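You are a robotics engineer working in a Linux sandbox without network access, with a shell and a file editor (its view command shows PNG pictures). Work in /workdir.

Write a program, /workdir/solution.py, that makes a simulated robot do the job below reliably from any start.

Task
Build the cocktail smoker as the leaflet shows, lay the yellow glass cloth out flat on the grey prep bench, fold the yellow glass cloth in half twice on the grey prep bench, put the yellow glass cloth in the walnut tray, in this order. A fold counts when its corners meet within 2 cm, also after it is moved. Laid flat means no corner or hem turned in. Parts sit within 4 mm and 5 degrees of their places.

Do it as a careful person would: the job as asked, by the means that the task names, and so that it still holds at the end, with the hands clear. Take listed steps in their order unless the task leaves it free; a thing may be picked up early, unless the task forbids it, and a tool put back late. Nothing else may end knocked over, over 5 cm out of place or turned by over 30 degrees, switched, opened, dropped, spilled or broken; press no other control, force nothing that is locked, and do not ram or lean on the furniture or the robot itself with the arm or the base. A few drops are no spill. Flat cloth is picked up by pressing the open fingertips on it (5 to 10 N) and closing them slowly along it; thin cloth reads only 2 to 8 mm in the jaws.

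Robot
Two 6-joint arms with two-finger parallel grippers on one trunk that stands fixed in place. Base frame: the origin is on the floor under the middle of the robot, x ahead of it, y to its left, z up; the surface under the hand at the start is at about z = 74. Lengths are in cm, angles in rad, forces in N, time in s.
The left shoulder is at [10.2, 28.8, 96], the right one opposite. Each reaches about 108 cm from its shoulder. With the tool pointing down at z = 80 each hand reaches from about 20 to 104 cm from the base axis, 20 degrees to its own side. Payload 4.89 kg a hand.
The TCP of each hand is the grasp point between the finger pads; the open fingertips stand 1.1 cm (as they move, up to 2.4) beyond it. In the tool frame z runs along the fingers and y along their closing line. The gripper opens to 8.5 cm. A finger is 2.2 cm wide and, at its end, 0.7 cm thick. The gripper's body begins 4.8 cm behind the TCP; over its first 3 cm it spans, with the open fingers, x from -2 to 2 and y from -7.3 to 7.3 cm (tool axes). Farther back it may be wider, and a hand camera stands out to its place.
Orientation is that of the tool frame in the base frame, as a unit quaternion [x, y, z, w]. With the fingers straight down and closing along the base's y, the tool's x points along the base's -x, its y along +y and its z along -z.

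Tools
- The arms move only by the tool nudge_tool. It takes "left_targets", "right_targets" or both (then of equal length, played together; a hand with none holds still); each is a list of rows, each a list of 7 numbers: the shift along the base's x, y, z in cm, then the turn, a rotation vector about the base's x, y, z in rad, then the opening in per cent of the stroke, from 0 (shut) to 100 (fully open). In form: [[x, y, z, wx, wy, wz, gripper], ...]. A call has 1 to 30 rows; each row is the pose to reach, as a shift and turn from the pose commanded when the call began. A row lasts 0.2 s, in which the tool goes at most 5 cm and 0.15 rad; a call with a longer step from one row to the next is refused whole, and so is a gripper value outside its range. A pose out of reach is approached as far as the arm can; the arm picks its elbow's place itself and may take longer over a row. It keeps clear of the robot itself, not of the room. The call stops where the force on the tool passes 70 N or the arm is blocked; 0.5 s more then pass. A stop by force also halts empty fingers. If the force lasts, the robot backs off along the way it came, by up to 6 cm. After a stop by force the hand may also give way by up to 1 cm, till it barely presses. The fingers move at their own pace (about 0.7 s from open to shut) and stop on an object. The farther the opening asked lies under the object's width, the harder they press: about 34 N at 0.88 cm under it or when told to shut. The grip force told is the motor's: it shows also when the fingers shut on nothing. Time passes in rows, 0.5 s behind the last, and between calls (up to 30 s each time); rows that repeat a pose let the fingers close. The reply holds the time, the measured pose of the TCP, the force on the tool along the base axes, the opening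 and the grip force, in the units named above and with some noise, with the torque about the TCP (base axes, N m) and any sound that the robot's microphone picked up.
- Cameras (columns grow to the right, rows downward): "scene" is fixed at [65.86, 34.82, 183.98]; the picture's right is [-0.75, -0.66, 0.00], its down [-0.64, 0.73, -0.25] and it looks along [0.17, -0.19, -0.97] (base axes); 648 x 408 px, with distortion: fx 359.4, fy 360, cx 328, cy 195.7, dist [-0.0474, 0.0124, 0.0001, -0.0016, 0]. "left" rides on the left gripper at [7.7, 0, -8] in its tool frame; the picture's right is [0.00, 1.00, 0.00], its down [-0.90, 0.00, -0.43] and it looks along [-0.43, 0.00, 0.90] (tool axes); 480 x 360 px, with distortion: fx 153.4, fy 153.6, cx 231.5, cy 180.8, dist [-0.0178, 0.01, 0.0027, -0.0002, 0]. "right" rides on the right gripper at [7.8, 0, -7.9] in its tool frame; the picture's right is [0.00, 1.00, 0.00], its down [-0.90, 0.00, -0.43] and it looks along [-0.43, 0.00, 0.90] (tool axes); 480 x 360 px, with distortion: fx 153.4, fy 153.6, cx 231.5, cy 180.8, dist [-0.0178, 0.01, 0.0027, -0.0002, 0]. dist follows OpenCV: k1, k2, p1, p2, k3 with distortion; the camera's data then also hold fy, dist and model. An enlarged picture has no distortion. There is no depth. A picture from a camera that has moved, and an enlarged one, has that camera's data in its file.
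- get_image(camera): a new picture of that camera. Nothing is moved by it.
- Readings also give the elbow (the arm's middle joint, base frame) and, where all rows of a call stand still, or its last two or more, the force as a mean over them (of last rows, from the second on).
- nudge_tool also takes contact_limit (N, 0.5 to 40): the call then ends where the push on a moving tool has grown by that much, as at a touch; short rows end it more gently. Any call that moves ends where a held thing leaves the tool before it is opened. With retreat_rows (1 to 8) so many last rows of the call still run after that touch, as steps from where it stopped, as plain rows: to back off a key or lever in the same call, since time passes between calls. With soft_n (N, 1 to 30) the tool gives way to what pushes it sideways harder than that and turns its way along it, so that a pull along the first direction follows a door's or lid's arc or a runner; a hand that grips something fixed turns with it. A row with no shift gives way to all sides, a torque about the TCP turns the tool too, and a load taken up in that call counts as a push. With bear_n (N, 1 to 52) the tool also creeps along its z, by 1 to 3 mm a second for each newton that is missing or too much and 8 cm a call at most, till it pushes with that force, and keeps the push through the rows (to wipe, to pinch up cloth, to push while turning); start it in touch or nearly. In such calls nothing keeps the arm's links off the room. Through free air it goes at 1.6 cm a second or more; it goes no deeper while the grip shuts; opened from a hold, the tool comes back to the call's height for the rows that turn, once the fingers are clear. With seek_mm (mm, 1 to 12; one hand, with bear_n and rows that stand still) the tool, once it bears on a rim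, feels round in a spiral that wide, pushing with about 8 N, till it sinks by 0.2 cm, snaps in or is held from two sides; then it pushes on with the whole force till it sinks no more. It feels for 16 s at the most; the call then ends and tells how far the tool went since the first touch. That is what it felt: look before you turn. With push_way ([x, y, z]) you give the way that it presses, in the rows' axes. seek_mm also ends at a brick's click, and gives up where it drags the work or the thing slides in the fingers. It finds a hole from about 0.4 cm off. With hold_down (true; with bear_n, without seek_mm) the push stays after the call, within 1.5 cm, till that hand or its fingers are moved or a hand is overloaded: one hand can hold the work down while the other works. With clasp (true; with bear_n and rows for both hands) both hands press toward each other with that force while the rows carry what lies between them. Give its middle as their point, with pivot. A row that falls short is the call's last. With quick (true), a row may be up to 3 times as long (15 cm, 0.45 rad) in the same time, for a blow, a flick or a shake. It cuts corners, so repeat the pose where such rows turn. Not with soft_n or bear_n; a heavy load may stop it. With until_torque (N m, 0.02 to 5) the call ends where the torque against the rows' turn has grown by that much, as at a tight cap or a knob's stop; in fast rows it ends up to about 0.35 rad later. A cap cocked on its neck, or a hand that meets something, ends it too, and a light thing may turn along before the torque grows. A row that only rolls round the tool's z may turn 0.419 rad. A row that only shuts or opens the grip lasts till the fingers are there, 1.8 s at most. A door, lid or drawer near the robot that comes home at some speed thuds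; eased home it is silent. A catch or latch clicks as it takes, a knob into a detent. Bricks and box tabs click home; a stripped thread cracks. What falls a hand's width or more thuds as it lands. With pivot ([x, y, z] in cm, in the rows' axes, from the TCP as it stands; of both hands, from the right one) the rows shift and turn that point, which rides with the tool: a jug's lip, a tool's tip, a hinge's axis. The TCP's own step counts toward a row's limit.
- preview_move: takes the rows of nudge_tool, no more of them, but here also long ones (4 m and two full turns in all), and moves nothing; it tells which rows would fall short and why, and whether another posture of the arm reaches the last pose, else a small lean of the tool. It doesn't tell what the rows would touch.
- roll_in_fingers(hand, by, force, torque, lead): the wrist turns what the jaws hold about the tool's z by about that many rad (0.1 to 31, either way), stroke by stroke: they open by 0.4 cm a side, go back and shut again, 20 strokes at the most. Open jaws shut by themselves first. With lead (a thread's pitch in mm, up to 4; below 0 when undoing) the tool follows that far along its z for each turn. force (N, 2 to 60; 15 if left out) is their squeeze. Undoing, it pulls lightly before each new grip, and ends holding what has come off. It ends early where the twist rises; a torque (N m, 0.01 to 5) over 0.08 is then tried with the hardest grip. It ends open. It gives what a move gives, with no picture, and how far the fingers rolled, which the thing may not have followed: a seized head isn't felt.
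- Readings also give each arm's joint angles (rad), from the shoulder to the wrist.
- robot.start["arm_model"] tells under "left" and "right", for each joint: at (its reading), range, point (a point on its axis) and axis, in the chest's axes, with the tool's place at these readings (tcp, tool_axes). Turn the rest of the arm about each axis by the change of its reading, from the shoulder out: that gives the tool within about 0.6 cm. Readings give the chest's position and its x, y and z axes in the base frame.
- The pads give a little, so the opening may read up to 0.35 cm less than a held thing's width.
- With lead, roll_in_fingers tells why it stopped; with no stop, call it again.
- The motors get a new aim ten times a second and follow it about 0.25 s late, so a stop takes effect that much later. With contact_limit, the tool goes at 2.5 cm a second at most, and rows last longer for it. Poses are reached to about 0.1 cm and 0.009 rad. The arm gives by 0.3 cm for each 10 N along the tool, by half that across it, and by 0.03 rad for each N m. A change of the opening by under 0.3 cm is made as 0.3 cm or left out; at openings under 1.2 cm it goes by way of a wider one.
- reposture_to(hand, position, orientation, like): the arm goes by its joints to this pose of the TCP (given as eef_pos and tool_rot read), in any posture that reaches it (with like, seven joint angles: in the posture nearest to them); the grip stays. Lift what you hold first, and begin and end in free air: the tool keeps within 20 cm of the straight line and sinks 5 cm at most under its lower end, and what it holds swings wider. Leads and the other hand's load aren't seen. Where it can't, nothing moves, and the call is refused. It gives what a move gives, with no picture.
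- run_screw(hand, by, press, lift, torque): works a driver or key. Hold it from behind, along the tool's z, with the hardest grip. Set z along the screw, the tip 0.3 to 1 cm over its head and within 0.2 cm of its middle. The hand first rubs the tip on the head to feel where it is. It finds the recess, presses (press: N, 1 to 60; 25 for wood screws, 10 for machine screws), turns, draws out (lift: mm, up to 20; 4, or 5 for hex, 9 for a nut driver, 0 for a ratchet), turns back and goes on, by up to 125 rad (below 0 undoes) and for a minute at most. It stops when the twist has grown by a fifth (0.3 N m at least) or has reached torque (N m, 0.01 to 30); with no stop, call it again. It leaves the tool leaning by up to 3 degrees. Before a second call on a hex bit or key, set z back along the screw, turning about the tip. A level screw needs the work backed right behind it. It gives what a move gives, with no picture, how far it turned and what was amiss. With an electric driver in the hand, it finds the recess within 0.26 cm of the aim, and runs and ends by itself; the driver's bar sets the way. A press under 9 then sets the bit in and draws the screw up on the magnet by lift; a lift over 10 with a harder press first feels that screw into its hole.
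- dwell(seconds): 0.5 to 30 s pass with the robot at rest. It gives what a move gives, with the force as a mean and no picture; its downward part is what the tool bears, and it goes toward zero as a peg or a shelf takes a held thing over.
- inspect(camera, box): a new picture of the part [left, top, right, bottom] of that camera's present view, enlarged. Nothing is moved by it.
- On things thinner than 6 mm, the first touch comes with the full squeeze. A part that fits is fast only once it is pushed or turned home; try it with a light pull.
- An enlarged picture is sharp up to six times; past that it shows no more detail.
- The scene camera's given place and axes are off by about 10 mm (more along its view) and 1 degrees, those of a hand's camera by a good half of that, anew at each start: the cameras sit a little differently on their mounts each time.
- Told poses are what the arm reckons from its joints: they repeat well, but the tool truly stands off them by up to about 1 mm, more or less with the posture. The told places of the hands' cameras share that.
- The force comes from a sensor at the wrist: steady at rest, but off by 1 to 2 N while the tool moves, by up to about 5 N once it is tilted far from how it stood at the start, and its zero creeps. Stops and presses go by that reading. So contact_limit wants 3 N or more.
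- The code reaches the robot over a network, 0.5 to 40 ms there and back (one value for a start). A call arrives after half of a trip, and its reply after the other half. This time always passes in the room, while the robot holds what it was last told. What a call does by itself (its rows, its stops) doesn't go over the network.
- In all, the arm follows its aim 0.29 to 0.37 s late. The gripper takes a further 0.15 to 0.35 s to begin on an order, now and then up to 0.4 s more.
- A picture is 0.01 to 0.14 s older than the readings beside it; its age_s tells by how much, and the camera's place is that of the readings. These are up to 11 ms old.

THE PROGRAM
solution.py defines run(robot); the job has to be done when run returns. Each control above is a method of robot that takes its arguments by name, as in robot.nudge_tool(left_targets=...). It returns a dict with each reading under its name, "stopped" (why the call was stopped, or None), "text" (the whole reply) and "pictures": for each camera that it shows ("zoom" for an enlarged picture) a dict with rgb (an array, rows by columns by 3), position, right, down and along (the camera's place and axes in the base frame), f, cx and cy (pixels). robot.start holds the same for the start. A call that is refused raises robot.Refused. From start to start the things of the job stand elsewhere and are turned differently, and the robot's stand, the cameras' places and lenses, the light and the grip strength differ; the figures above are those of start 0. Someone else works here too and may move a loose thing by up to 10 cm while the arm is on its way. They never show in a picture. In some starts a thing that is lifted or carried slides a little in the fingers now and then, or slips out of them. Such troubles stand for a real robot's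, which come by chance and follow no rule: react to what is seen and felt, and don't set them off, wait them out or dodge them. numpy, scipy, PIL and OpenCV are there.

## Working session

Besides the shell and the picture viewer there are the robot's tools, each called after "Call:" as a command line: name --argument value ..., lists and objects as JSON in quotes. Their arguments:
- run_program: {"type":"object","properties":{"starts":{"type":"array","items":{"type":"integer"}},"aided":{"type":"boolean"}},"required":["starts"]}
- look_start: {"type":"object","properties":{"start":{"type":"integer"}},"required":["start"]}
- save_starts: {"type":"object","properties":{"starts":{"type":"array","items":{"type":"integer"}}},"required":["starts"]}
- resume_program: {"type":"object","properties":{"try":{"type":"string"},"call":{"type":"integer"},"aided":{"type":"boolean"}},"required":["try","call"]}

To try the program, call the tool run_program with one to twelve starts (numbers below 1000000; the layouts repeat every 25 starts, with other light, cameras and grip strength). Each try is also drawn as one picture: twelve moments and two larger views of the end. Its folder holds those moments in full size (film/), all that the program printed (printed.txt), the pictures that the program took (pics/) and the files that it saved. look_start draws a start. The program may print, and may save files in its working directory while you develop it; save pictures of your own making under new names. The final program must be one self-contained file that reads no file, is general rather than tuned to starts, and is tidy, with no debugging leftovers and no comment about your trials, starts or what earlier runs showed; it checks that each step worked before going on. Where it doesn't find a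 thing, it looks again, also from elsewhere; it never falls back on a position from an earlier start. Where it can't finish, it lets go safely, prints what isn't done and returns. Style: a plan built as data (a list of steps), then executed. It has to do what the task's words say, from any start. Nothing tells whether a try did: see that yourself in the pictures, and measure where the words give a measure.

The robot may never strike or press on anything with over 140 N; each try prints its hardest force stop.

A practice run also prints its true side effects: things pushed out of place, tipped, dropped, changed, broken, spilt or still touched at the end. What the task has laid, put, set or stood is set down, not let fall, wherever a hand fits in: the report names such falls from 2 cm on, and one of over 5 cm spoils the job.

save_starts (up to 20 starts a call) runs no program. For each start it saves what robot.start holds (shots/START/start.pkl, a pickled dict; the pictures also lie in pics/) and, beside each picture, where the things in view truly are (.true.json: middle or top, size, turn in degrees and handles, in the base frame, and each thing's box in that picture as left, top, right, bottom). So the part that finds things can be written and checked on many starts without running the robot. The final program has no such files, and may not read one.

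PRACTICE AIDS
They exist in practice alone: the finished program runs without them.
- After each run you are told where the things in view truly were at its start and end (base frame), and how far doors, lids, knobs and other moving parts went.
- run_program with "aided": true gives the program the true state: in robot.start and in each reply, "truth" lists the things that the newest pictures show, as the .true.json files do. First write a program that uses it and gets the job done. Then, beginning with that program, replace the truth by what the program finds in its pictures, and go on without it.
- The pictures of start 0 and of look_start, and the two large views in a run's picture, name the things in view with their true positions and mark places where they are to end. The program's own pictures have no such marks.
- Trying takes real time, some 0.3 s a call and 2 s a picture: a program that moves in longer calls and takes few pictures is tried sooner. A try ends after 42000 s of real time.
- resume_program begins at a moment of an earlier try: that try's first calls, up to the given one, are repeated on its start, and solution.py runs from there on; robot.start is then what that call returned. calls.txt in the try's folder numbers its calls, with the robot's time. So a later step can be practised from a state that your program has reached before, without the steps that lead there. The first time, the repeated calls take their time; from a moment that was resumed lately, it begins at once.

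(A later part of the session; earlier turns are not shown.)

Call:
resume_program --try "065_start13" --call 289 --aided true

```text
start 13: the program ran to its end; ended at 691 s after 36 calls; force stops 0; side effects: none; picture: runs/066_start13/film.png
truly, at the start (base frame, cm): serving slate middle [68.5, 44.1, 75.1], turned 103.0 degrees; small rocks glass middle [91.9, 58.7, 78.7], turned 71.0 degrees; oak smoker top middle [93.6, 41.3, 77.0], turned -69.0 degrees; steel burner cup middle [84.0, 52.8, 76.2], turned -170.0 degrees; dark smoker lid middle [83.6, 46.7, 75.9], turned -170.0 degrees; yellow glass cloth middle [81.9, 13.7, 76.0], its own corners [[84.1, 5.0, 74.1], [72.7, 12.8, 74.4], [70.1, 9.4, 74.4], [95.0, 17.1, 74.1]], 34% lying open; grey prep bench top [96.8, 17.3, 74.0], turned -90.0 degrees; cloth tray top [77.3, -23.7, 74.6], turned -81.0 degrees; walnut tray middle [77.3, -23.7, 75.3], turned -81.0 degrees
truly, at the end (base frame, cm): serving slate middle [68.5, 44.1, 75.1], turned 103.0 degrees; small rocks glass middle [68.4, 44.0, 79.2], turned 71.0 degrees; oak smoker top middle [68.4, 44.0, 84.2], turned -70.0 degrees; dark smoker lid middle [68.6, 44.0, 87.3], turned -170.0 degrees; yellow glass cloth middle [76.9, -24.6, 75.0], its own corners [[69.5, -32.8, 75.6], [69.7, -33.1, 75.3], [69.5, -33.4, 75.2], [70.0, -33.5, 74.7]], 27% lying open; grey prep bench top [96.8, 17.3, 74.0], turned -90.0 degrees; cloth tray top [77.3, -23.7, 74.6], turned -81.0 degrees; walnut tray middle [77.3, -23.7, 75.3], turned -81.0 degrees; small white bowl middle [65.3, -47.2, 75.4], turned 180.0 degrees; cedar block middle [78.3, -54.2, 78.9], turned -90.0 degrees; folded red t-shirt middle [90.8, -55.9, 75.0], turned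 -91.0 degrees; folded red t-shirt middle [91.4, -56.5, 76.9], turned -89.0 degrees; red t-shirt middle [107.9, -23.2, 78.2], its own corners (two of the hem, then the upper outer ends) [[95.6, -23.4, 74.4], [109.4, -21.2, 74.1], [98.7, -35.8, 74.2], [100.6, -17.1, 74.1]], the middle of its top edge [120.8, -26.2, 74.4], 13% lying open; smoker board middle [89.7, 49.3, 74.4], turned -80.0 degrees
```

```bash
cd /workdir && grep -v look runs/066_start13/log.txt | cut -c1-230
```

```text
[ 621 #3] TRAY [ 76.5 -24.1] 0.16 [77.3, -23.7, 75.3] 9.0
[ 621 #3] SHOVE [-9.65 -1.77] -2.23
[ 648 #12] EDGE [ 3.6 -4.2] 3.1 [[77.6, 5.2], [60.9, 16.4], [53.1, 4.8], [69.7, -6.4]] [[53.6, 5.2, 74.4], [53.7, 4.9, 74.2], [53.7, 4.9, 74.1], [54.6, 4.3, 72.8]]
[ 667 #17] FACES True [0.49] 
[ 667 #17] gripped tool frame [ 0.4  0.2 -2.2] [-0.1  0.1 -2.9] [-0.1  0.  -2.9] [-0.4 -0.1 -3.1] | [-0.5  0.5] [-0.5  0.5] [-0.6  0.8] z[0 1 2 3] 1.2 [1.3 1.7 1.8 2. ]
[ 675 #19] hanging tool frame [ 0.4  0.1 -2.4] [-0.1  0.1 -3. ] [-0.1 -0.1 -3. ] [-0.4 -0.1 -3. ] | [0.  0.5] [0.2 0.5] [0.2 0.8] z[0 1 2 3] 1.0 [29.7 30.3 30.3 30.3]
[ 686 #21] laid tool frame [ 0.5  0.1 -2.4] [-0.   0.1 -2.9] [-0.  -0.1 -2.9] [-0.4 -0.1 -3. ] | [-0.5  0.2] [-0.4  0.3] [-0.7  0.6] z[0 1 2 3] 1.2 [4.1 4.6 4.7 4.8]
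[ 688 #22] opened tool frame [ 0.6  1.1 -2.3] [ 0.1  1.  -2.8] [ 0.2  0.9 -2.9] [ 0.   0.7 -3. ] | [-0.5  0.2] [-0.4  0.2] [-0.4  0.4] z[0 1 2 3] 1.0 [3.5 4.  4.1 4.3]
[ 689 #23] out tool frame [ 0.6  1.1 -0.5] [ 0.1  0.9 -1.1] [ 0.2  0.8 -1. ] [-0.1  0.7 -1.1] | [-0.5  0.3] [-0.3  0.3] [-0.5  0.5] z[0 1 2 3] 1.0 [3.4 4.  4.  4.1]
[ 691 #24] out tool frame [0.9 7.1 6.7] [0.5 7.1 6.1] [0.4 6.7 6.2] [0.  6.5 6. ] | [-0.5  0.1] [-0.3  0.4] [-0.5  0.7] z[0 1 2 3] 1.2 [0.7 1.2 1.3 1.6]
[ 691 #24] STOWED [-0.5  0.1] [-0.3  0.4] [-0.5  0.7] z[0 1 2 3] 1.2
```

```bash
cd /workdir; wc -l src/*.py; cat src/g_cloth.py
```

```text
   75 src/a_base.py
   80 src/b_picture.py
  226 src/c_parts.py
  181 src/d_arms.py
  260 src/e_smoker.py
  165 src/f_view.py
  447 src/g_cloth.py
   61 src/h_plan.py
 1495 total

# ---------------------------------------------------------------- handling the cloth

TIP = finger_length(0.5)
SIDE = {LEFT: 1, RIGHT: -1}
PARKED = {LEFT: Aim(vec(62, 42, 104)), RIGHT: Aim(vec(58, -36, 104))}
HEAP_PINCH, FLAT_PINCH, PINCH_INSET = 3.8, 4.4, 1.1
FACE_OPENING, FACE_PITCH, FACE_INSET = 5.5, 1.1, 2.2
HEM_OVERHANG, CORNER_OVERHANG, EDGE_GAP, FLOP = 2.7, 3.7, 0.5, 0.1
PACKET = CLOTH / 2
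# Ways of a held corner, from the middle of the cloth's place; on the high one the cloth hangs free first
LOW_TRAIL = ((-7, -19, 31), (0, -30, 16))
HIGH_TRAIL = ((-3, -2, 40), (-3, 8, 50), (-3, 4, 40), (-3, -6, 22), (-3, -25, 13))
# How far behind its end, and how high, the held hem goes while the flat cloth is laid down
LAYING_WAY = ((30, 33.3), (28.8, 24.5), (23.8, 20.3), (15, 13.3), (6.3, 5.8), (0, 0.8))
# How far beyond the bench's edge, how high and how rolled the hands go while they draw the cloth over that edge
DRAWING_WAY = ((3, 41, 0.2), (-6, 41, 0), (-6, 6, 0), (4, 3, -0.3), (24, 1.7, -0.45))


class Rumpled(Trouble):
    """The cloth has slipped from a hand or lost its shape."""

    def __init__(self):
        super().__init__("the cloth slipped or lost its shape")


def touching(hand, tip, yaw, lean=(0.0, 0.0, 0.0), level_jaws=False):
    """The aim that has the shut fingertips at tip."""
    aim = Aim(tip, yaw, lean)
    return within_reach(hand, aim.moved(-TIP * aim.axes[:, 2]), TIP, 1.2, level_jaws)


def pitched(hand, tip, toward, pitch):
    """The aim for a grip on the cloth's faces, with the fingers pitched toward a bearing."""
    return touching(hand, tip, toward - SIDE[hand] * np.pi / 2, -pitch * heading(toward + np.pi / 2))


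def reaches(hand, tip, yaw=0.0, level_jaws=False):
    try:
        return norm(touching(hand, tip, yaw, level_jaws=level_jaws).lean) <= 0.7
    except Trouble:
        return False


@dataclass(frozen=True)
class Bar:
    """The line between the fingertips of both hands, with its bearing from the right hand to the left. The left and
    the right hand are each twisted against that bearing, splayed with the wrist outward and rolled with it ahead."""
    middle: np.ndarray
    bearing: float
    length: float
    twist: np.ndarray
    splay: np.ndarray
    roll: np.ndarray

    @property
    def ahead(self):
        return heading(self.bearing + np.pi / 2)

    def tip(self, hand):
        return self.middle + SIDE[hand] * self.length / 2 * heading(self.bearing)

    def aims(self):
        aims = {}
        for hand, twist, splay, roll in zip(HANDS, self.twist, self.splay, self.roll):
            upright = Aim(self.tip(hand), self.bearing + twist)
            axes = turn(-roll * heading(self.bearing)) @ turn(SIDE[hand] * splay * self.ahead) @ upright.axes
            aim = Aim.of(upright.tcp, axes, upright.yaw)
            aims[hand] = touching(hand, aim.tcp, aim.yaw, aim.lean)
        return aims

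    def moved(self, shift):
        return replace(self, middle=self.middle + shift)

    def at(self, middle, roll):
        return replace(self, middle=middle, roll=np.full(2, roll))

    def drawn_in(self):
        """The bar, brought as much nearer to the robot as the hands need."""
        for shift in np.arange(0, 20, 0.5):
            bar = self.moved(vec(-shift, 0, 0))
            if all(reaches(hand, bar.tip(hand)) for hand in HANDS):
                break
        return bar

    def toward(self, other, steps):
        """The bars on the way to another."""
        return [replace(other, **{key: (1 - share) * getattr(self, key) + share * getattr(other, key)
                                  for key in ("middle", "bearing", "length", "splay", "roll")})
                for share in np.arange(1, steps + 1) / steps]


@dataclass(frozen=True)
class Fold:
    """A fold across a piece so long and wide. Before it, fingertips that far ahead of the piece's middle
    spin the piece by an angle and draw it to the bench's edge. The hands that take it there are splayed so."""
    size: np.ndarray
    lead: float
    spin: float
    splay: np.ndarray


FIRST_FOLD = Fold(CLOTH, 14, 0, vec(-0.1, 0.1))
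SECOND_FOLD = Fold(vec(CLOTH[1], CLOTH[0] / 2), 0, -np.pi / 2, vec(0.1, 0.15))


class Cloth:
    """Lays the cloth flat, folds it and puts it away."""

    def __init__(self, arms, smoker):
        self.arms, self.smoker = arms, smoker
        self.edge = self.room = self.stack = self.place = self.lane = self.view = None

    # Seeing

    def park(self, hand):
        self.arms.grip[hand] = STROKE
        self.arms.travel(hand, PARKED[hand])

    def view_from(self, hand, x, y, z=BENCH + 0.2):
        """The map of a level that the hand's camera gives from high above a place."""
        self.arms.grip[hand] = STROKE
        self.arms.travel(hand, within_reach(hand, Aim(vec(x, y, BENCH + 30))))
        return TopView(self.arms.zoom(hand, (70, 0, 400, 250)).mounted(self.arms.mount[hand]), z)

    def look(self, x=78):
        """The cloth's outline, seen from above where it was last and else from elsewhere."""
        self.park(RIGHT)
        last = self.view.outline.box.middle[1] if self.view else 8
        for place in ((x, np.clip(last, 2, 30)), (78, -5), (78, 25), (78, 45)):
            view = self.view_from(LEFT, *place)
            if view.outline:
                self.view = view
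                return view.outline
        raise Trouble("the cloth wasn't found")

    def choose_place(self):
        """Finds where there is room for the flat cloth, between the tray and the smoker."""
        y, stack = self.look().box.middle[1], self.smoker.poses[RING].foot
        self.edge, low, high = TopView(self.arms.overview(LEFT)).free_strip(y)
        self.stack, self.room = stack, vec(low, min(high, stack[1] - SLATE_RADIUS) if stack[1] > y else high)
        self.place = Box(vec(self.edge + CLOTH[0] / 2 + 2.5, self.free_y(10, CLOTH[1] / 2 + 3.5), BENCH), 0, CLOTH)
        self.lane = self.free_y(min(5, stack[1] - 31), CLOTH[1] / 2 + 2)

    def free_y(self, wish, margin):
        """The y nearest to a wish that keeps a margin to the things on both sides, as far as there is room."""
        spare = max(0, np.ptp(self.room) / 2 - margin)
        return np.clip(wish, self.room.mean() - spare, self.room.mean() + spare)

    def find_tray(self):
        for place in ((76, -28), (82, -10), (78, -48)):
            tray = self.view_from(RIGHT, *place, TRAY_SEEN_AT).tray(self.edge)
            if tray:
                return tray
        raise Trouble("the tray wasn't found")

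    # Gripping and dragging

    def come_down(self, hand, aim, opening):
        """Brings the fingertips just above an aim on the bench; where they meet something higher, they rise again."""
        self.arms.grip[hand] = opening
        above = within_reach(hand, aim.moved(4.5 * UP), TIP, spare=0.3)
        self.arms.travel(hand, above)
        if self.arms.feel(hand, aim, 0.5, 6) > 1.2:
            self.arms.move(hand, above)
            raise Rumpled

    def holds(self, hand):
        return self.arms.grip[hand] == 0 and 0.1 < self.arms.opening[hand] < 1.6

    def carry(self, way, pace=2.0, **options):
        """Moves the hands, which hold the cloth, through bars or {hand: aim}."""
        way = [goal.aims() if isinstance(goal, Bar) else goal for goal in way]
        stopped = self.arms.follow(way, pace=pace, **options)
        if (stopped and "contact_limit" not in options) or not all(self.holds(hand) for hand in way[0]):
            raise Rumpled

    def let_go(self, shifts, opening):
        """Opens the jaws, draws each hand off the cloth by its shift and raises it."""
        arms = self.arms
        arms.play({hand: [(arms.aim[hand], opening)] * 4 for hand in shifts})
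        arms.follow([{hand: within_reach(hand, arms.aim[hand].moved(shift + height * UP), TIP, 0.3)
                      for hand, shift in shifts.items()} for height in (1.5, 8)], pace=1.5)
        for hand in sorted(shifts, reverse=True):
            arms.move(hand, within_reach(hand, arms.aim[hand].raised_to(CLEAR_HEIGHT), TIP, 0.3))

    def put_down(self):
        """Clears the empty hands away and trails what is still held out on the bench."""
        arms = self.arms
        holder = next((hand for hand in HANDS if self.holds(hand)), None)
        for hand in HANDS:
            if hand != holder:
                if arms.grip[hand] < STROKE - 0.5:
                    self.let_go({hand: -3 * arms.aim[hand].axes[:, 2]}, max(3, arms.opening[hand]))
                self.park(hand)
        if holder:
            way = [touching(holder, self.place.middle + shift, 0) for shift in ((2, 0, 41), (6, 0, 25), (-12, 0, 1))]
            arms.move(holder, within_reach(holder, arms.aim[holder].raised_to(BENCH + 30), TIP, 0.3), *way, pace=3)
            self.let_go({holder: np.zeros(3)}, 3)
            self.park(holder)

    def drag(self, hand, aim, opening, way, force):
        """Sets the fingertips on the cloth at an aim and drags it through a way of (shift, spin)."""
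        arms = self.arms
        self.park(LEFT if hand == RIGHT else RIGHT)
        self.come_down(hand, aim.moved(1.5 * UP), opening)
        arms.feel(hand, aim.moved(-UP), 0.5, 3)
        first = arms.aim[hand]
        aims = [first] * 2
        for shift, spin in way:
            last, goal = aims[-1], replace(first.moved(shift), yaw=first.yaw + spin)
            count = 1 + int(max(norm(goal.tcp - last.tcp) / 0.8, abs(goal.yaw - last.yaw) / 0.1))
            aims += [last.toward(goal, (i + 1) / count) for i in range(count)]
        arms.press({hand: aims}, force, [opening] * len(aims))
        arms.move(hand, within_reach(hand, arms.aim[hand].moved(6 * UP), TIP, 0.3))

    def shove(self, box, middle, spin, lead):
        """Moves the whole piece by two open fingertips; it is spun where it has room on all sides."""
        way = [(middle - box.middle, spin)]
        if abs(spin) > 0.3:
            radius = norm(box.size) / 2 + 1
            pivot = vec(self.edge + radius, self.free_y(box.middle[1], radius), BENCH) - box.middle
            way = [(pivot, 0), (pivot, spin)] + way
        point = box.middle - lead * box.axes[0]
        way = [(shift + (turn(angle * UP) - np.eye(3)) @ (point - box.middle), angle) for shift, angle in way]
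        yaw = wrap(box.bearing + (0 if lead else np.pi / 2) + spin / 2, np.pi) - spin / 2
        self.drag(LEFT, Aim(at_height(point, BENCH + finger_length(STROKE)), yaw), STROKE, way, 4)

    def inspect_piece(self, size, slack):
        """The box of the cloth, which has to be a rectangle of this size."""
        box = self.look(self.edge + 10).box
        if np.abs(box.size - size).max() > slack:
            raise Rumpled
        return box

    def overhang(self):
        """How far the cloth is seen to jut over the bench's edge."""
        return self.edge - self.view.outline.rim[:, 0].min()

    def draw_in(self):
        """Draws what juts over the edge, where it droops out of sight, onto the bench; gives the whole outline."""
        for _ in range(4):
            if self.overhang() < -0.2:
                break
            box = self.view.outline.box
            self.shove(box, box.middle + vec(5, 0, 0), 0, 0)
            self.look()
        return self.view.outline

    def bring_to_edge(self, size, turned, overhang, y, spin, lead=0):
        """Shoves the piece, which has to be spun by about that angle, till it lies so turned and juts over the edge.
        Gives the box that it would fill if it didn't droop."""
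        for _ in range(4):
            box = self.draw_in().box
            spin += wrap(turned - box.bearing - spin, np.pi)
            self.shove(box, vec(self.edge - overhang + Box(0, turned, box.size).corners[:, 0].max(), y, BENCH), spin, lead)
            seen, spin = self.inspect_piece(size, size[0] / 6), 0
            if self.overhang() > 1.2 and abs(seen.bearing - turned) < 0.07 and abs(seen.middle[1] - y) < 2.5:
                return Box(seen.middle + (seen.size[0] - box.size[0]) / 2 * seen.axes[0], seen.bearing, box.size)
        raise Rumpled

    def take_by_faces(self, aims, overhang):
        """Takes what juts over the bench's edge: the lower finger rises under it, then stays while the jaws shut.
        Where a hand gets nothing, both withdraw. Tells whether the cloth is held."""
        arms = self.arms

        def opened(opening, back=0.0, height=0.0):
            return {hand: aim.moved(opening / 2 * aim.axes[:, 1] * np.sign(aim.axes[2, 1]) + vec(-back, 0, height)
                                    + (TIP - finger_length(opening)) * aim.axes[:, 2]) for hand, aim in aims.items()}

        outside = [opened(FACE_OPENING, overhang + 1.5, height) for height in (7, -2.3)]
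        for hand, aim in outside[0].items():
            arms.grip[hand] = FACE_OPENING
            arms.travel(hand, replace(aim.moved(14 * UP), lean=0.3 * aim.lean))
        arms.follow(outside, pace=3)
        if arms.follow([opened(FACE_OPENING, 0, -2.3), opened(FACE_OPENING)], pace=0.5, contact_limit=8):
            self.edge -= 0.3
        else:
            openings = [*np.arange(FACE_OPENING, 1.1, -0.6), 0, 0, 0, 0]
            arms.play({hand: [(opened(opening)[hand], opening) for opening in openings] for hand in aims})
            if all(self.holds(hand) for hand in aims):
                return True
            arms.jaws(2, *aims)
        arms.follow([{hand: arms.aim[hand].moved(vec(-overhang - 1.5, 0, height)) for hand in aims} for height in (0, 10)])
        return False

    # Laying flat

    def take_corner(self, hand, corners, opening):
        """Pinches the first corner within reach, along the hem that leads from it to the other hand.
        Tells whether it is held."""
        arms = self.arms
        for corner in corners:
            hem, yaw = corner.inward - SIDE[hand] * np.pi / 4, wrap(corner.inward + SIDE[hand] * np.pi / 4)
            tip = at_height(corner.point + (opening / 2 + 0.2) * heading(hem) + PINCH_INSET * heading(yaw), BENCH)
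            yaw = yaw if abs(yaw) < 2.3 else wrap(yaw, np.pi)
            if reaches(hand, tip, yaw, level_jaws=True):
                break
        else:
            return False
        shy = 0.5 * (norm(level(self.stack - tip)) < 19) * np.sign(heading(yaw) @ (tip - self.stack))
        aim = touching(hand, tip, yaw, shy * heading(yaw + np.pi / 2), level_jaws=True)
        self.come_down(hand, aim.moved((0.2 + 1.1 * np.sin(norm(aim.lean))) * UP), opening)
        openings = [opening, *np.arange(opening, 1.25, -1.1), 1.2, 0]
        arms.press({hand: [arms.aim[hand]] * len(openings)}, 7, openings)
        arms.move(hand, aim.moved(3 * UP), pace=2, rest=2)
        return self.holds(hand)

    def take_two_corners(self):
        """Takes one corner, trails the cloth from it and takes with the other hand a corner whose hem leads there."""
        arms, middle = self.arms, self.place.middle

        def doubt(corner):
            line = arms.aim[RIGHT].tcp - corner.point
            astray = abs(abs(wrap(corner.inward - bearing(line))) - np.pi / 4)
            return corner.flaw + 4 * max(0, astray - 0.35) + 0.2 * max(0, 27 - norm(line))

        self.park(LEFT)
        if not self.take_corner(RIGHT, self.view.corners, HEAP_PINCH):
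            raise Rumpled
        for trail, yaw, most_doubt in ((LOW_TRAIL, 0, 1.7), (HIGH_TRAIL, 0, 2.2), (HIGH_TRAIL, -1.5, np.inf)):
            self.park(LEFT)
            way = [touching(RIGHT, middle + shift, yaw, vec(0.3, 0, 0)) for shift in trail]
            self.carry([{RIGHT: aim} for aim in (arms.aim[RIGHT].moved(5 * UP), *way)], pace=3)
            view = self.view_from(LEFT, middle[0] - 4, middle[1] + 2)
            least_y = max(way[-1].tcp[1] + 15, self.room[0] + 1)
            corners = [corner for corner in view.corners if corner.point[1] > least_y and doubt(corner) < most_doubt]
            if self.take_corner(LEFT, sorted(corners, key=doubt), FLAT_PINCH):
                return
        raise Rumpled

    def spread(self):
        """Takes two corners, stretches the hem between them and lays the cloth down from it."""
        arms = self.arms
        self.take_two_corners()
        bar = Bar(vec(self.edge + 15, self.place.middle[1] - 6, BENCH + 30), np.pi / 2, 17,
                  np.full(2, -np.pi / 2), vec(0.3, 0.3), vec(0, 0))
        self.carry([bar], pace=3)
        self.carry([replace(bar, length=CLOTH[0] - 4)], pace=0.32, contact_limit=3.5)
        bar = replace(bar, length=norm(arms.aim[LEFT].point(TIP * UP) - arms.aim[RIGHT].point(TIP * UP)) - 1)
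        end = Bar(self.place.middle + vec(0, CLOTH[1] / 2 - 1.5, 0), 0, bar.length + 0.5, bar.twist, vec(0, 0), vec(0, -0.55))
        way = [end.moved(vec(0, -behind, height)).drawn_in() for behind, height in LAYING_WAY]
        self.carry([bar, *bar.toward(replace(way[0], length=bar.length), 10)], pace=2.5)
        self.carry(way[1:], pace=1.5)
        # Opening while they bear down and part, the jaws draw their pleats out
        openings = vec(0, 0, 1.2, 2.3, 3.4, 4.5, 5.4)
        arms.press({hand: [arms.aim[hand].moved(vec(0.37 * SIDE[hand] * opening, 0, 0)) for opening in openings]
                    for hand in HANDS}, 4, openings)
        self.let_go({hand: -3 * arms.aim[hand].axes[:, 2] for hand in HANDS}, openings[-1])

    def draw_over_edge(self, bar):
        """Hangs the cloth, held by a short hem, before the bench and draws it up over the edge, which strokes it flat."""
        y = self.lane
        way = [bar.at(vec(self.edge + ahead, y, BENCH + height), roll) for ahead, height, roll in DRAWING_WAY]
        self.carry([bar.at(vec(self.edge + 5, y, BENCH + 20), 0.5), *way], pace=3)
        self.let_go({hand: vec(1, 0, 0) for hand in HANDS}, 2.5)
        length, rest = finger_length(STROKE), vec(15, 0, 0)
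        end = within_reach(LEFT, Aim(vec(self.edge + 35, y, BENCH + length)), length, 0.3, level_jaws=True)
        self.drag(LEFT, end.moved(-rest), STROKE, [(rest, 0)], 4)

    def turn_over(self):
        self.draw_over_edge(self.take_near_end(FIRST_FOLD)[1])
        self.look()
        return self.draw_in()

    def lay_flat(self):
        """Spreads the cloth and turns it over twice, till it is a whole rectangle."""
        for _ in range(10):
            try:
                self.look()
                if self.draw_in().area < 0.8 * CLOTH.prod():
                    self.spread()
                    continue
                self.turn_over()
                outline = self.turn_over()
                if outline.misfit < 1 and outline.area > 0.98 * CLOTH.prod():
                    return
            except Rumpled:
                self.put_down()
        raise Trouble("the cloth doesn't lie flat")

    # Folding

    def take_near_end(self, fold):
        """Brings the piece's near end over the edge and takes it at both sides; gives its box and the hands' bar."""
        for spin in (fold.spin, 0, 0):
            box = self.bring_to_edge(fold.size, 0, HEM_OVERHANG, self.lane, spin, fold.lead)
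            bar = Bar(vec(self.edge - EDGE_GAP, box.corners[1:3, 1].mean(), BENCH + 0.1), np.pi / 2,
                      box.size[1] - 2 * FACE_INSET, vec(-np.pi, 0), fold.splay, np.full(2, FACE_PITCH))
            if self.take_by_faces(bar.aims(), HEM_OVERHANG):
                self.carry([bar.at(bar.middle + 2.5 * UP, 1.0)])
                return box, bar
            self.look(self.edge + 10)
        raise Rumpled

    def fold(self, fold):
        """Lifts the near end, which draws the far one within reach, and turns it over onto that."""
        box, bar = self.take_near_end(fold)
        half = fold.size[0] / 2
        depth = bar.middle[0] - box.corners[1:3, 0].mean()
        radius = half - depth
        crease = vec(self.edge + 23.4 - half, bar.middle[1], BENCH)
        self.carry([bar.at(crease + radius * vec(ahead, 0, 0.95), roll) for ahead, roll in ((-0.48, 0.45), (-0.33, 0))], 1.8)
        guess = crease + vec(half, 0, 0)
        far = TopView(self.arms.close_up(LEFT, guess, 20)).far_end(guess, box.size[1])
        if not far:
            raise Rumpled
        onward = heading(far[1])
        end = far[0] - (depth + FLOP) * onward
        bar = replace(bar, bearing=bar.bearing + far[1] + box.bearing)
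        self.carry([bar.at(end + radius * (0.56 * UP - 0.5 * onward), -0.3), bar.at(end + 1.7 * UP, -0.45)], pace=1.5)
        self.let_go({hand: onward for hand in HANDS}, 2.5)
        self.inspect_piece(vec(fold.size[1], half), 1.8)

    # Putting away

    def take_open_corner(self):
        """Turns the packet's four loose corners over the edge and takes them; gives the tips' place."""
        slant = bearing(PACKET)
        for spin in (-np.pi / 2 - slant, 0, 0):
            box = self.bring_to_edge(PACKET, -slant, CORNER_OVERHANG, self.free_y(0, 14), spin)
            tip = vec(self.edge - EDGE_GAP, min(box.corners, key=lambda corner: corner[0])[1], BENCH + 0.1)
            self.park(LEFT)
            if self.take_by_faces({RIGHT: pitched(RIGHT, tip, 0, FACE_PITCH)}, CORNER_OVERHANG):
                return tip
            self.look(self.edge + 10)
        raise Rumpled

    def put_away(self):
        """Lifts the packet by its loose corners and trails it along its diagonal into the tray."""
        arms, hang = self.arms, norm(PACKET) - CORNER_OVERHANG
        tray = self.find_tray()
        tip = self.take_open_corner()
        self.carry([{RIGHT: pitched(RIGHT, tip + vec(ahead, 0, height), 0, pitch)}
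                    for ahead, height, pitch in ((0, 3, 1), (5, 12, 0.5), (12, hang + 7, 0))])
        self.carry([{RIGHT: pitched(RIGHT, tray.middle + vec(6, -6, hang + 7), 0, 0)}], pace=2.5)
        tray = TopView(arms.plain(RIGHT), TRAY_SEEN_AT).tray(self.edge) or tray
        toward = tray.bearing + bearing(PACKET)
        end = tray.middle + (norm(PACKET) / 2 - hang) * heading(toward) + 0.6 * UP
        way = [{RIGHT: pitched(RIGHT, end + behind * heading(toward) + height * UP, toward, pitch)}
               for behind, height, pitch in ((hang + 7, hang + 6, 0), (hang + 7, hang + 2.5, 0), (hang - 2, hang - 2, 0),
                                             (hang / 2 - 1, hang / 2 - 0.5, 0.3), (0, 1.5, 0.55))]
        self.carry(way, pace=1.5)
        self.let_go({RIGHT: -heading(toward)}, 2.5)
        outline = self.view_from(RIGHT, *tray.middle[:2], BENCH + 1).outline
        if not outline or tray.excess(outline.rim).max() > 0 or np.abs(outline.box.size - PACKET - 0.5).max() > 2:
            raise Rumpled
```

```bash
cd /workdir; cat dev/r20.py; echo ------; cat src/h_plan.py; echo -----; cat dev/b.sh; cat dev/r17.py; cat dev/r4.py; cat dev/dbg2.py; cat dev/dbg.py
```

```text
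def fold2(s, fold):
        box, bar = s.take_near_end(fold)
        half = fold.size[0] / 2
        depth = bar.middle[0] - box.corners[1:3, 0].mean()
        radius = half - depth
        crease = vec(s.edge + 23.4 - half, bar.middle[1], BENCH)
        way=[bar.at(crease + radius * vec(ahead, 0, 0.95), roll) for ahead, roll in ((-0.48, 0.45), (-0.33, 0))]
        s.carry(way, 1.8)
        if P.get('stretch'):
            log('before',bar.length,s.arms.force); SPY.get_image(camera='scene'); log(corners_true()[0].tolist())
            s.carry([replace(way[-1],length=bar.length+2.4)],pace=0.12,contact_limit=3)
            L=norm(s.arms.aim[LEFT].point(TIP * UP) - s.arms.aim[RIGHT].point(TIP * UP))
            log('after',L,s.arms.force); SPY.get_image(camera='scene'); log(corners_true()[0].tolist())
            bar=replace(bar,length=L-P['stretch'])
        guess = crease + vec(half, 0, 0)
        far = TopView(s.arms.close_up(LEFT, guess, 20)).far_end(guess, box.size[1])
        if not far:
            raise Rumpled
        onward = heading(far[1])
        end = far[0] - (depth + FLOP) * onward
        bar = replace(bar, bearing=bar.bearing + far[1] + box.bearing)
        s.carry([bar.at(end + radius * (0.56 * UP - 0.5 * onward), -0.3), bar.at(end + 1.7 * UP, -0.45)], pace=1.5)
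        SPY.get_image(camera='scene'); log('laid',depth,corners_true()[0].tolist(),s.arms.force)
        s.let_go({hand: onward for hand in HANDS}, 2.5)
        s.inspect_piece(vec(fold.size[1], half), 1.8)
Cloth.fold=fold2; hook(Cloth,'fold',folded)
------


# ---------------------------------------------------------------- the plan

@dataclass(frozen=True)
class Step:
    """A step of the job. Where the cloth gets rumpled in it, the job goes on from the step named by back_to."""
    name: str
    action: Callable
    arguments: tuple = ()
    back_to: str = ""


def make_plan(smoker, cloth):
    flat = "lay the cloth out flat"
    return [
        Step("take the right hand out of the way", cloth.park, (RIGHT,)),
        Step("find the smoker's parts", smoker.survey),
        Step("stand the glass in the slate's ring", smoker.add, (Fitting(GLASS, RING, 0, 5.72, 5.0, 1.2),)),
        Step("set the oak top on the glass", smoker.add, (Fitting(TOP, GLASS, 6.7, 4.2, 3.2, 0.95),)),
        Step("put the burner cup in the oak top", smoker.add, (Fitting(CUP, TOP, 2.6, 3.15, 2.15, 0.85),)),
        Step("put the lid on the burner cup", smoker.add, (Fitting(LID, CUP, 1.6, 4.47, 1.2, 0.8),)),
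        Step("find room for the cloth", cloth.choose_place),
        Step(flat, cloth.lay_flat),
        Step("fold the cloth in half", cloth.fold, (FIRST_FOLD,), back_to=flat),
        Step("fold the cloth in half again", cloth.fold, (SECOND_FOLD,), back_to=flat),
        Step("put the cloth in the tray", cloth.put_away, back_to=flat),
    ]


def run(robot):
    arms = Arms(robot)
    smoker = Smoker(arms)
    cloth = Cloth(arms, smoker)
    plan = make_plan(smoker, cloth)
    names = [step.name for step in plan]
    done, fresh_starts = 0, 3
    while done < len(plan):
        step = plan[done]
        try:
            step.action(*step.arguments)
            done += 1
        except (Trouble, robot.Refused) as trouble:
            print(f"Couldn't {step.name}: {trouble}.")
            if not (free_hands(robot, smoker, cloth) and isinstance(trouble, Rumpled) and step.back_to and fresh_starts):
                print("Not done:", "; ".join(names[done:]))
                return
            done, fresh_starts = names.index(step.back_to), fresh_starts - 1
    free_hands(robot, smoker, cloth)
    print("The job is done.")


def free_hands(robot, smoker, cloth):
    """Sets down what is held and takes both hands clear; tells whether that worked."""
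    try:
        smoker.put_back()
        cloth.put_down()
        return True
    except (Trouble, robot.Refused) as trouble:
        print(f"Couldn't clear the hands: {trouble}.")
        return False
-----
#!/bin/bash
cat /workdir/src/[a-x]*.py /workdir/dev/dbg.py "$@" > /workdir/solution.py; python3 -m py_compile /workdir/solution.py
_run=run
def added(s,r,f): log('ADDED',f.part.name)
hook(Smoker,'add',added)
hook(Smoker,'pick',lambda s,r,f,p:log('PICK',f.part.name,r is not None))
def built(s):
    SPY.get_image(camera='scene'); log('SMOKER',stack_errors() if AIDED() else ''); CHECK[0]=1
hook(Cloth,'choose_place',lambda s,r:pickle.dump((s.arms.mount[LEFT],s.edge,s.room,s.stack,s.place.middle),open(f'/workdir/dev/state_{START}.pkl','wb')),built)
def run(robot):
    global SPY
    robot=SPY=Spy(robot)
    try: _run(robot)
    except Exception as e: print('CRASH',repr(e)); log(traceback.format_exc())

def begin(robot):
    global SPY
    robot=SPY=Spy(robot)
    arms=Arms(robot); smoker=Smoker(arms); cloth=Cloth(arms,smoker); f=f'/workdir/dev/state_{START}.pkl'
    if (robot.start['time']>1 or P.get('quick')) and os.path.exists(f):
        arms.mount[LEFT],cloth.edge,cloth.room,cloth.stack,m=pickle.load(open(f,'rb')); cloth.place=Box(m,0,CLOTH); cloth.lane=cloth.free_y(min(5,cloth.stack[1]-31),CLOTH[1]/2+2); return cloth
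    arms.travel(RIGHT,PARKED[RIGHT])
    robot.get_image(camera='scene'); slate=vec(*SPY.truth['serving slate']['centre'])
    smoker.true_camera(Pose(at_height(slate,75.4),UP))
    cloth.choose_place()
    try: pickle.dump((arms.mount[LEFT],cloth.edge,cloth.room,cloth.stack,cloth.place.middle),open(f,'wb'))
    except Exception as e: log(e)
    return cloth
def rel(pairs):
    C,_=corners_true(); return ' '.join(str(np.round(C[i]-C[j],1)) for i,j in pairs)
def links(hand,aim):
    sg=SIDE[hand]; B=ARM_BASE[hand]; z=aim.axes[:,2]
    W3=aim.tcp-24.2*z; w=W3-B
    u=heading(bearing(w)+sg*np.arcsin(13.3/norm(w[:2]))); s=-sg*np.cross(UP,u)
    a5=unit(np.cross(z,np.cross(UP,u))); W2=W3-10*a5; W1=W2-13.3*s
    d=W1-B; r=min(norm(d),81.69); al=np.arctan2(d[2],d@u)+np.arccos((42.5**2+r*r-39.2**2)/(2*42.5*r))
    E=B+42.5*(np.cos(al)*u+np.sin(al)*UP)
    P=aim.point
    return {'upper':(B+13.8*s,E+13.8*s,5.4),'elbow':(E+16*s,E,6.2),'fore':(E+.7*s,W1+.7*s,4.2),'w1':(W1-2*s,W2,4.2),'w2':(W2-3*a5,W3,4.2),
            'w3':(W3-3*z,aim.tcp-11*z,4.2),'grip':(P(vec(0,-4.5,-7)),P(vec(0,4.5,-7)),2.5),'cam':(P(vec(0,0,-9)),P(vec(7.7,0,-9)),2.8),'fing':(P(vec(0,0,-5)),P(vec(0,0,1)),1.4)}
T=np.linspace(0,1,25)[:,None]
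def gap(aims):
    L,R=(links(h,aims[h]) for h in HANDS)
    return min((round(float(norm((a+T*(b-a))[:,None]-(c+T*(d-c))).min()-r-q),1),k,m) for k,(a,b,r) in L.items() for m,(c,d,q) in R.items())
def stackgap(aims,xy):
    out=[]
    for h in aims:
        for k,(a,b,r) in links(h,aims[h]).items():
            p=a+T*(b-a); out.append((round(float((distance_to_cylinder(p,Pose(vec(*xy,74),UP),4.8,14.4)-r).min()),1),h,k))
    return min(out)

_play=Arms.play
def play(self,rows,**o):
    n=max(map(len,rows.values())); g=[];k=[]
    sl=SPY.truth.get('serving slate')
    for i in list(range(0,n,2))+[n-1]:
        a={h:rows[h][i][0] if h in rows else self.aim[h] for h in HANDS}
        g.append(gap(a))
        if sl and CHECK[0]: k.append(stackgap(a,sl['centre'][:2]))
    if min(g)[0]<3.5: log('   ARMGAP',min(g))
    if k and min(k)[0]<3: log('   STACKGAP',min(k))
    return _play(self,rows,**o)
Arms.play=play
CHECK=[0]

import json
P=json.load(open('/workdir/dev/par.json'))
def R4():
    SPY.get_image(camera='scene'); return rel([(1,0),(2,0),(3,0)])+' '+str(gaps())
def hook(cls,name,after=None,before=None):
    f=getattr(cls,name)
    def g(self,*a,**k):
        if before: before(self,*a,**k)
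        try: r=f(self,*a,**k)
        except (Rumpled,Trouble) as e: log('RAISE',name,repr(e)); raise
        if after: after(self,r,*a,**k)
        return r
    setattr(cls,name,g)
def cshow(s,r,*a,**k):
    o=r.outline
    if o is None: return log('look: no outline')
    t=(corners_true()[0].tolist(),corners_true()[1]) if 'yellow glass cloth' in SPY.truth else ''
    log(f'look area {o.area:.0f} box {o.box.middle[:2]} {o.box.bearing:.2f} {o.box.size} m{o.misfit:.2f}',[(c.point[:2].round(1).tolist(),round(float(c.flaw),1)) for c in r.corners[:4]],'TRUE',t)
hook(Cloth,'view_from',cshow)
hook(Cloth,'choose_place',lambda s,r,*a:log('PLACE',s.edge,s.room,s.place.middle))
def pinched(s,r,h,c,o):
    if s.arms.grip[h]: return log('PINCH',h,'9.9')
    t=''
    if AIDED():
        SPY.get_image(camera='scene'); d=norm(corners_true()[0]-s.arms.aim[h].point(TIP*UP)); t=f"c{d.argmin()}@{d.min():.1f}"
    log('PINCH',h,s.arms.opening[h],t,s.arms.aim[h].tcp)
hook(Cloth,'take_corner',pinched)
hook(Cloth,'spread',lambda s,r:log('SPREAD'))
hook(Cloth,'draw_in',lambda s,r:log('AREA',round(r.area)) if r.area>600 or r.misfit>2 else 0)
hook(Cloth,'put_down',before=lambda s:log('PUTDOWN',s.arms.opening))
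def quality(s):
    o=s.view.outline; t=''
    if AIDED():
        C,op=corners_true(); d=[norm(C[i]-C[j]) for i,j in ((0,1),(2,3),(0,3),(1,2),(0,2),(1,3))]
        t=f"{np.round(np.array(d)-[39.5,39.5,27.3,27.3,48,48],1)} z{(C[:,2]-74.1).round(1)}"
    return f"{o.area:.0f} m{o.misfit:.2f} {t}"
hook(Cloth,'turn_over',lambda s,r:log('TURNED',quality(s)))
hook(Cloth,'shove',before=lambda s,b,m,spin,l:log('SHOVE',(m-b.middle)[:2],round(spin,2)))
hook(Cloth,'lay_flat',lambda s,r:log('FLAT',quality(s)))
hook(Cloth,'find_tray',lambda s,r:log('TRAY',r.middle[:2],round(r.bearing,2),*([SPY.truth['walnut tray']['centre'],SPY.truth['walnut tray']['yaw']+90] if 'walnut tray' in SPY.truth else [])))
AIDED=lambda:'yellow glass cloth' in SPY.truth
hook(Cloth,'take_by_faces',lambda s,r,aims,o:log('FACES',r,[s.arms.opening[h] for h in aims],R4() if AIDED() and P.get('verbose') else ''))
def layers():
    C,_=corners_true(); return ' '.join(str(np.round(C[i]-C[3],1)[:2]) for i in (2,1,0))+f" z{C[[3,2,1,0],2].argsort()}"
def edge_hook(s,r,*a,**k):
    t=''
    if AIDED():
        C,_=corners_true(); t=C[np.argsort(C[:,0])].round(1).tolist()
    log('EDGE',np.round(s.edge-np.sort(r.corners[:,0])[:2],1),round(s.edge-s.view.outline.rim[:,0].min(),1),r.corners[:,:2].round(1).tolist(),t)
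hook(Cloth,'bring_to_edge',edge_hook)
def folded(s,r,f):
    t=(rel([(1,0),(2,3)]) if f.lead else layers()) if AIDED() else ''
    log('FOLD',t,max(gaps()) if AIDED() and not f.lead else '',s.view.outline.box.size)
hook(Cloth,'fold',folded)
hook(Cloth,'put_away',lambda s,r:log('STOWED',*((layers(),max(gaps())) if AIDED() else ())))
_fe=TopView.far_end
def fe(s,g,w):
    r=_fe(s,g,w); log('far',g[:2],r,corners_true()[0].tolist() if AIDED() else ''); return r
TopView.far_end=fe
for _k in ('HEAP_PINCH','FLAT_PINCH','PINCH_INSET','FLOP'):
    if _k in P: globals()[_k]=P[_k][START%len(P[_k])] if isinstance(P[_k],list) else P[_k]
FOLDS=(FIRST_FOLD,SECOND_FOLD)


import time, traceback, pickle
np.set_printoptions(precision=2, suppress=True, linewidth=170)
class Spy:
    def __init__(s, robot):
        s.robot=robot; s.start=robot.start; s.Refused=robot.Refused; s.truth={}; s.t0=time.time(); s.time=0; s.n=0; s.last=None; s.see(robot.start)
        s.log=open('log.txt','w')
    def see(s,r):
        for x in r.get('truth') or []: s.truth[x['name']]=x
        s.time=r.get('time',s.time); s.last=r
        return r
    def __getattr__(s,name):
        def f(**kw):
            r=s.see(getattr(s.robot,name)(**kw))
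            if name not in('get_image','inspect','preview_move'): s.n+=1
            if r.get('stopped') and 'as much as was asked' not in r['stopped']: log('   STOP',r['stopped'][:150])
            if 'sound' in r or 'thud' in r.get('text',''): log('   SOUND',[l for l in r['text'].split('\n') if 'sound' in l or 'thud' in l])
            return r
        return f
SPY=None
def log(*a): print(f"[{SPY.time:4.0f} #{SPY.n}]",*a,file=SPY.log,flush=True)
TRUE={'glass':'small rocks glass','oak top':'oak smoker top','burner cup':'steel burner cup','lid':'dark smoker lid',"slate's ring":'serving slate'}
def note(tag,part,pose,*more):
    x=SPY.truth.get(TRUE[part.name]); m=pose.at(part.height/2)
    t=f" err {m-np.array(x['centre'])} tilt {x['tilt']}" if x and tag!='lowered' else ''
    log(f"{tag:8s}{part.name:12s} {m} t{np.degrees(pose.tilt):.0f} s{pose.support:.2f}{t}",*[np.round(v,2) for v in more])
FITS=(Fitting(GLASS,RING,0,5.72,5.0,1.2),Fitting(TOP,GLASS,6.7,4.2,3.2,0.95),Fitting(CUP,TOP,2.6,3.15,2.15,0.85),Fitting(LID,CUP,1.6,4.47,1.2,0.8))
def stack_errors():
    t=SPY.truth; b=np.array(t['serving slate']['centre'])
    return ' '.join(f"{np.array(t[TRUE[f.part.name]]['centre'])-b}/{t[TRUE[f.part.name]]['tilt']}" for f in FITS)
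import os
START=int(os.getcwd().split('start')[-1]); NPIC=[0]
def corners_true():
    c=SPY.truth['yellow glass cloth']; return np.array(c['own_corners']),c['lies_open']
def gaps():
    C,_=corners_true(); return [round(float(norm(C[i]-C[j])),1) for i,j in ((0,1),(2,3),(0,3),(1,2),(0,2),(1,3))]
def trace(tag,*a):
    if tag in('pinched','lifted','turned','laid','eased','packet'):
        SPY.get_image(camera='scene'); C,o=corners_true(); a=(*a,C.tolist(),o)
    log(tag,*[np.round(x,2) if isinstance(x,(float,np.ndarray)) else x for x in a])
def show(v):
    o=v.outline
    C,op=corners_true()
    if o is None: return log('no outline')
    log(f'look area {o.area:.0f} box {o.box.middle[:2]} {o.box.bearing:.2f} {o.box.size}',[(c.point[:2].round(1).tolist(),round(float(c.flaw),2)) for c in v.corners[:4]],'TRUE',C.tolist(),op,gaps())
```

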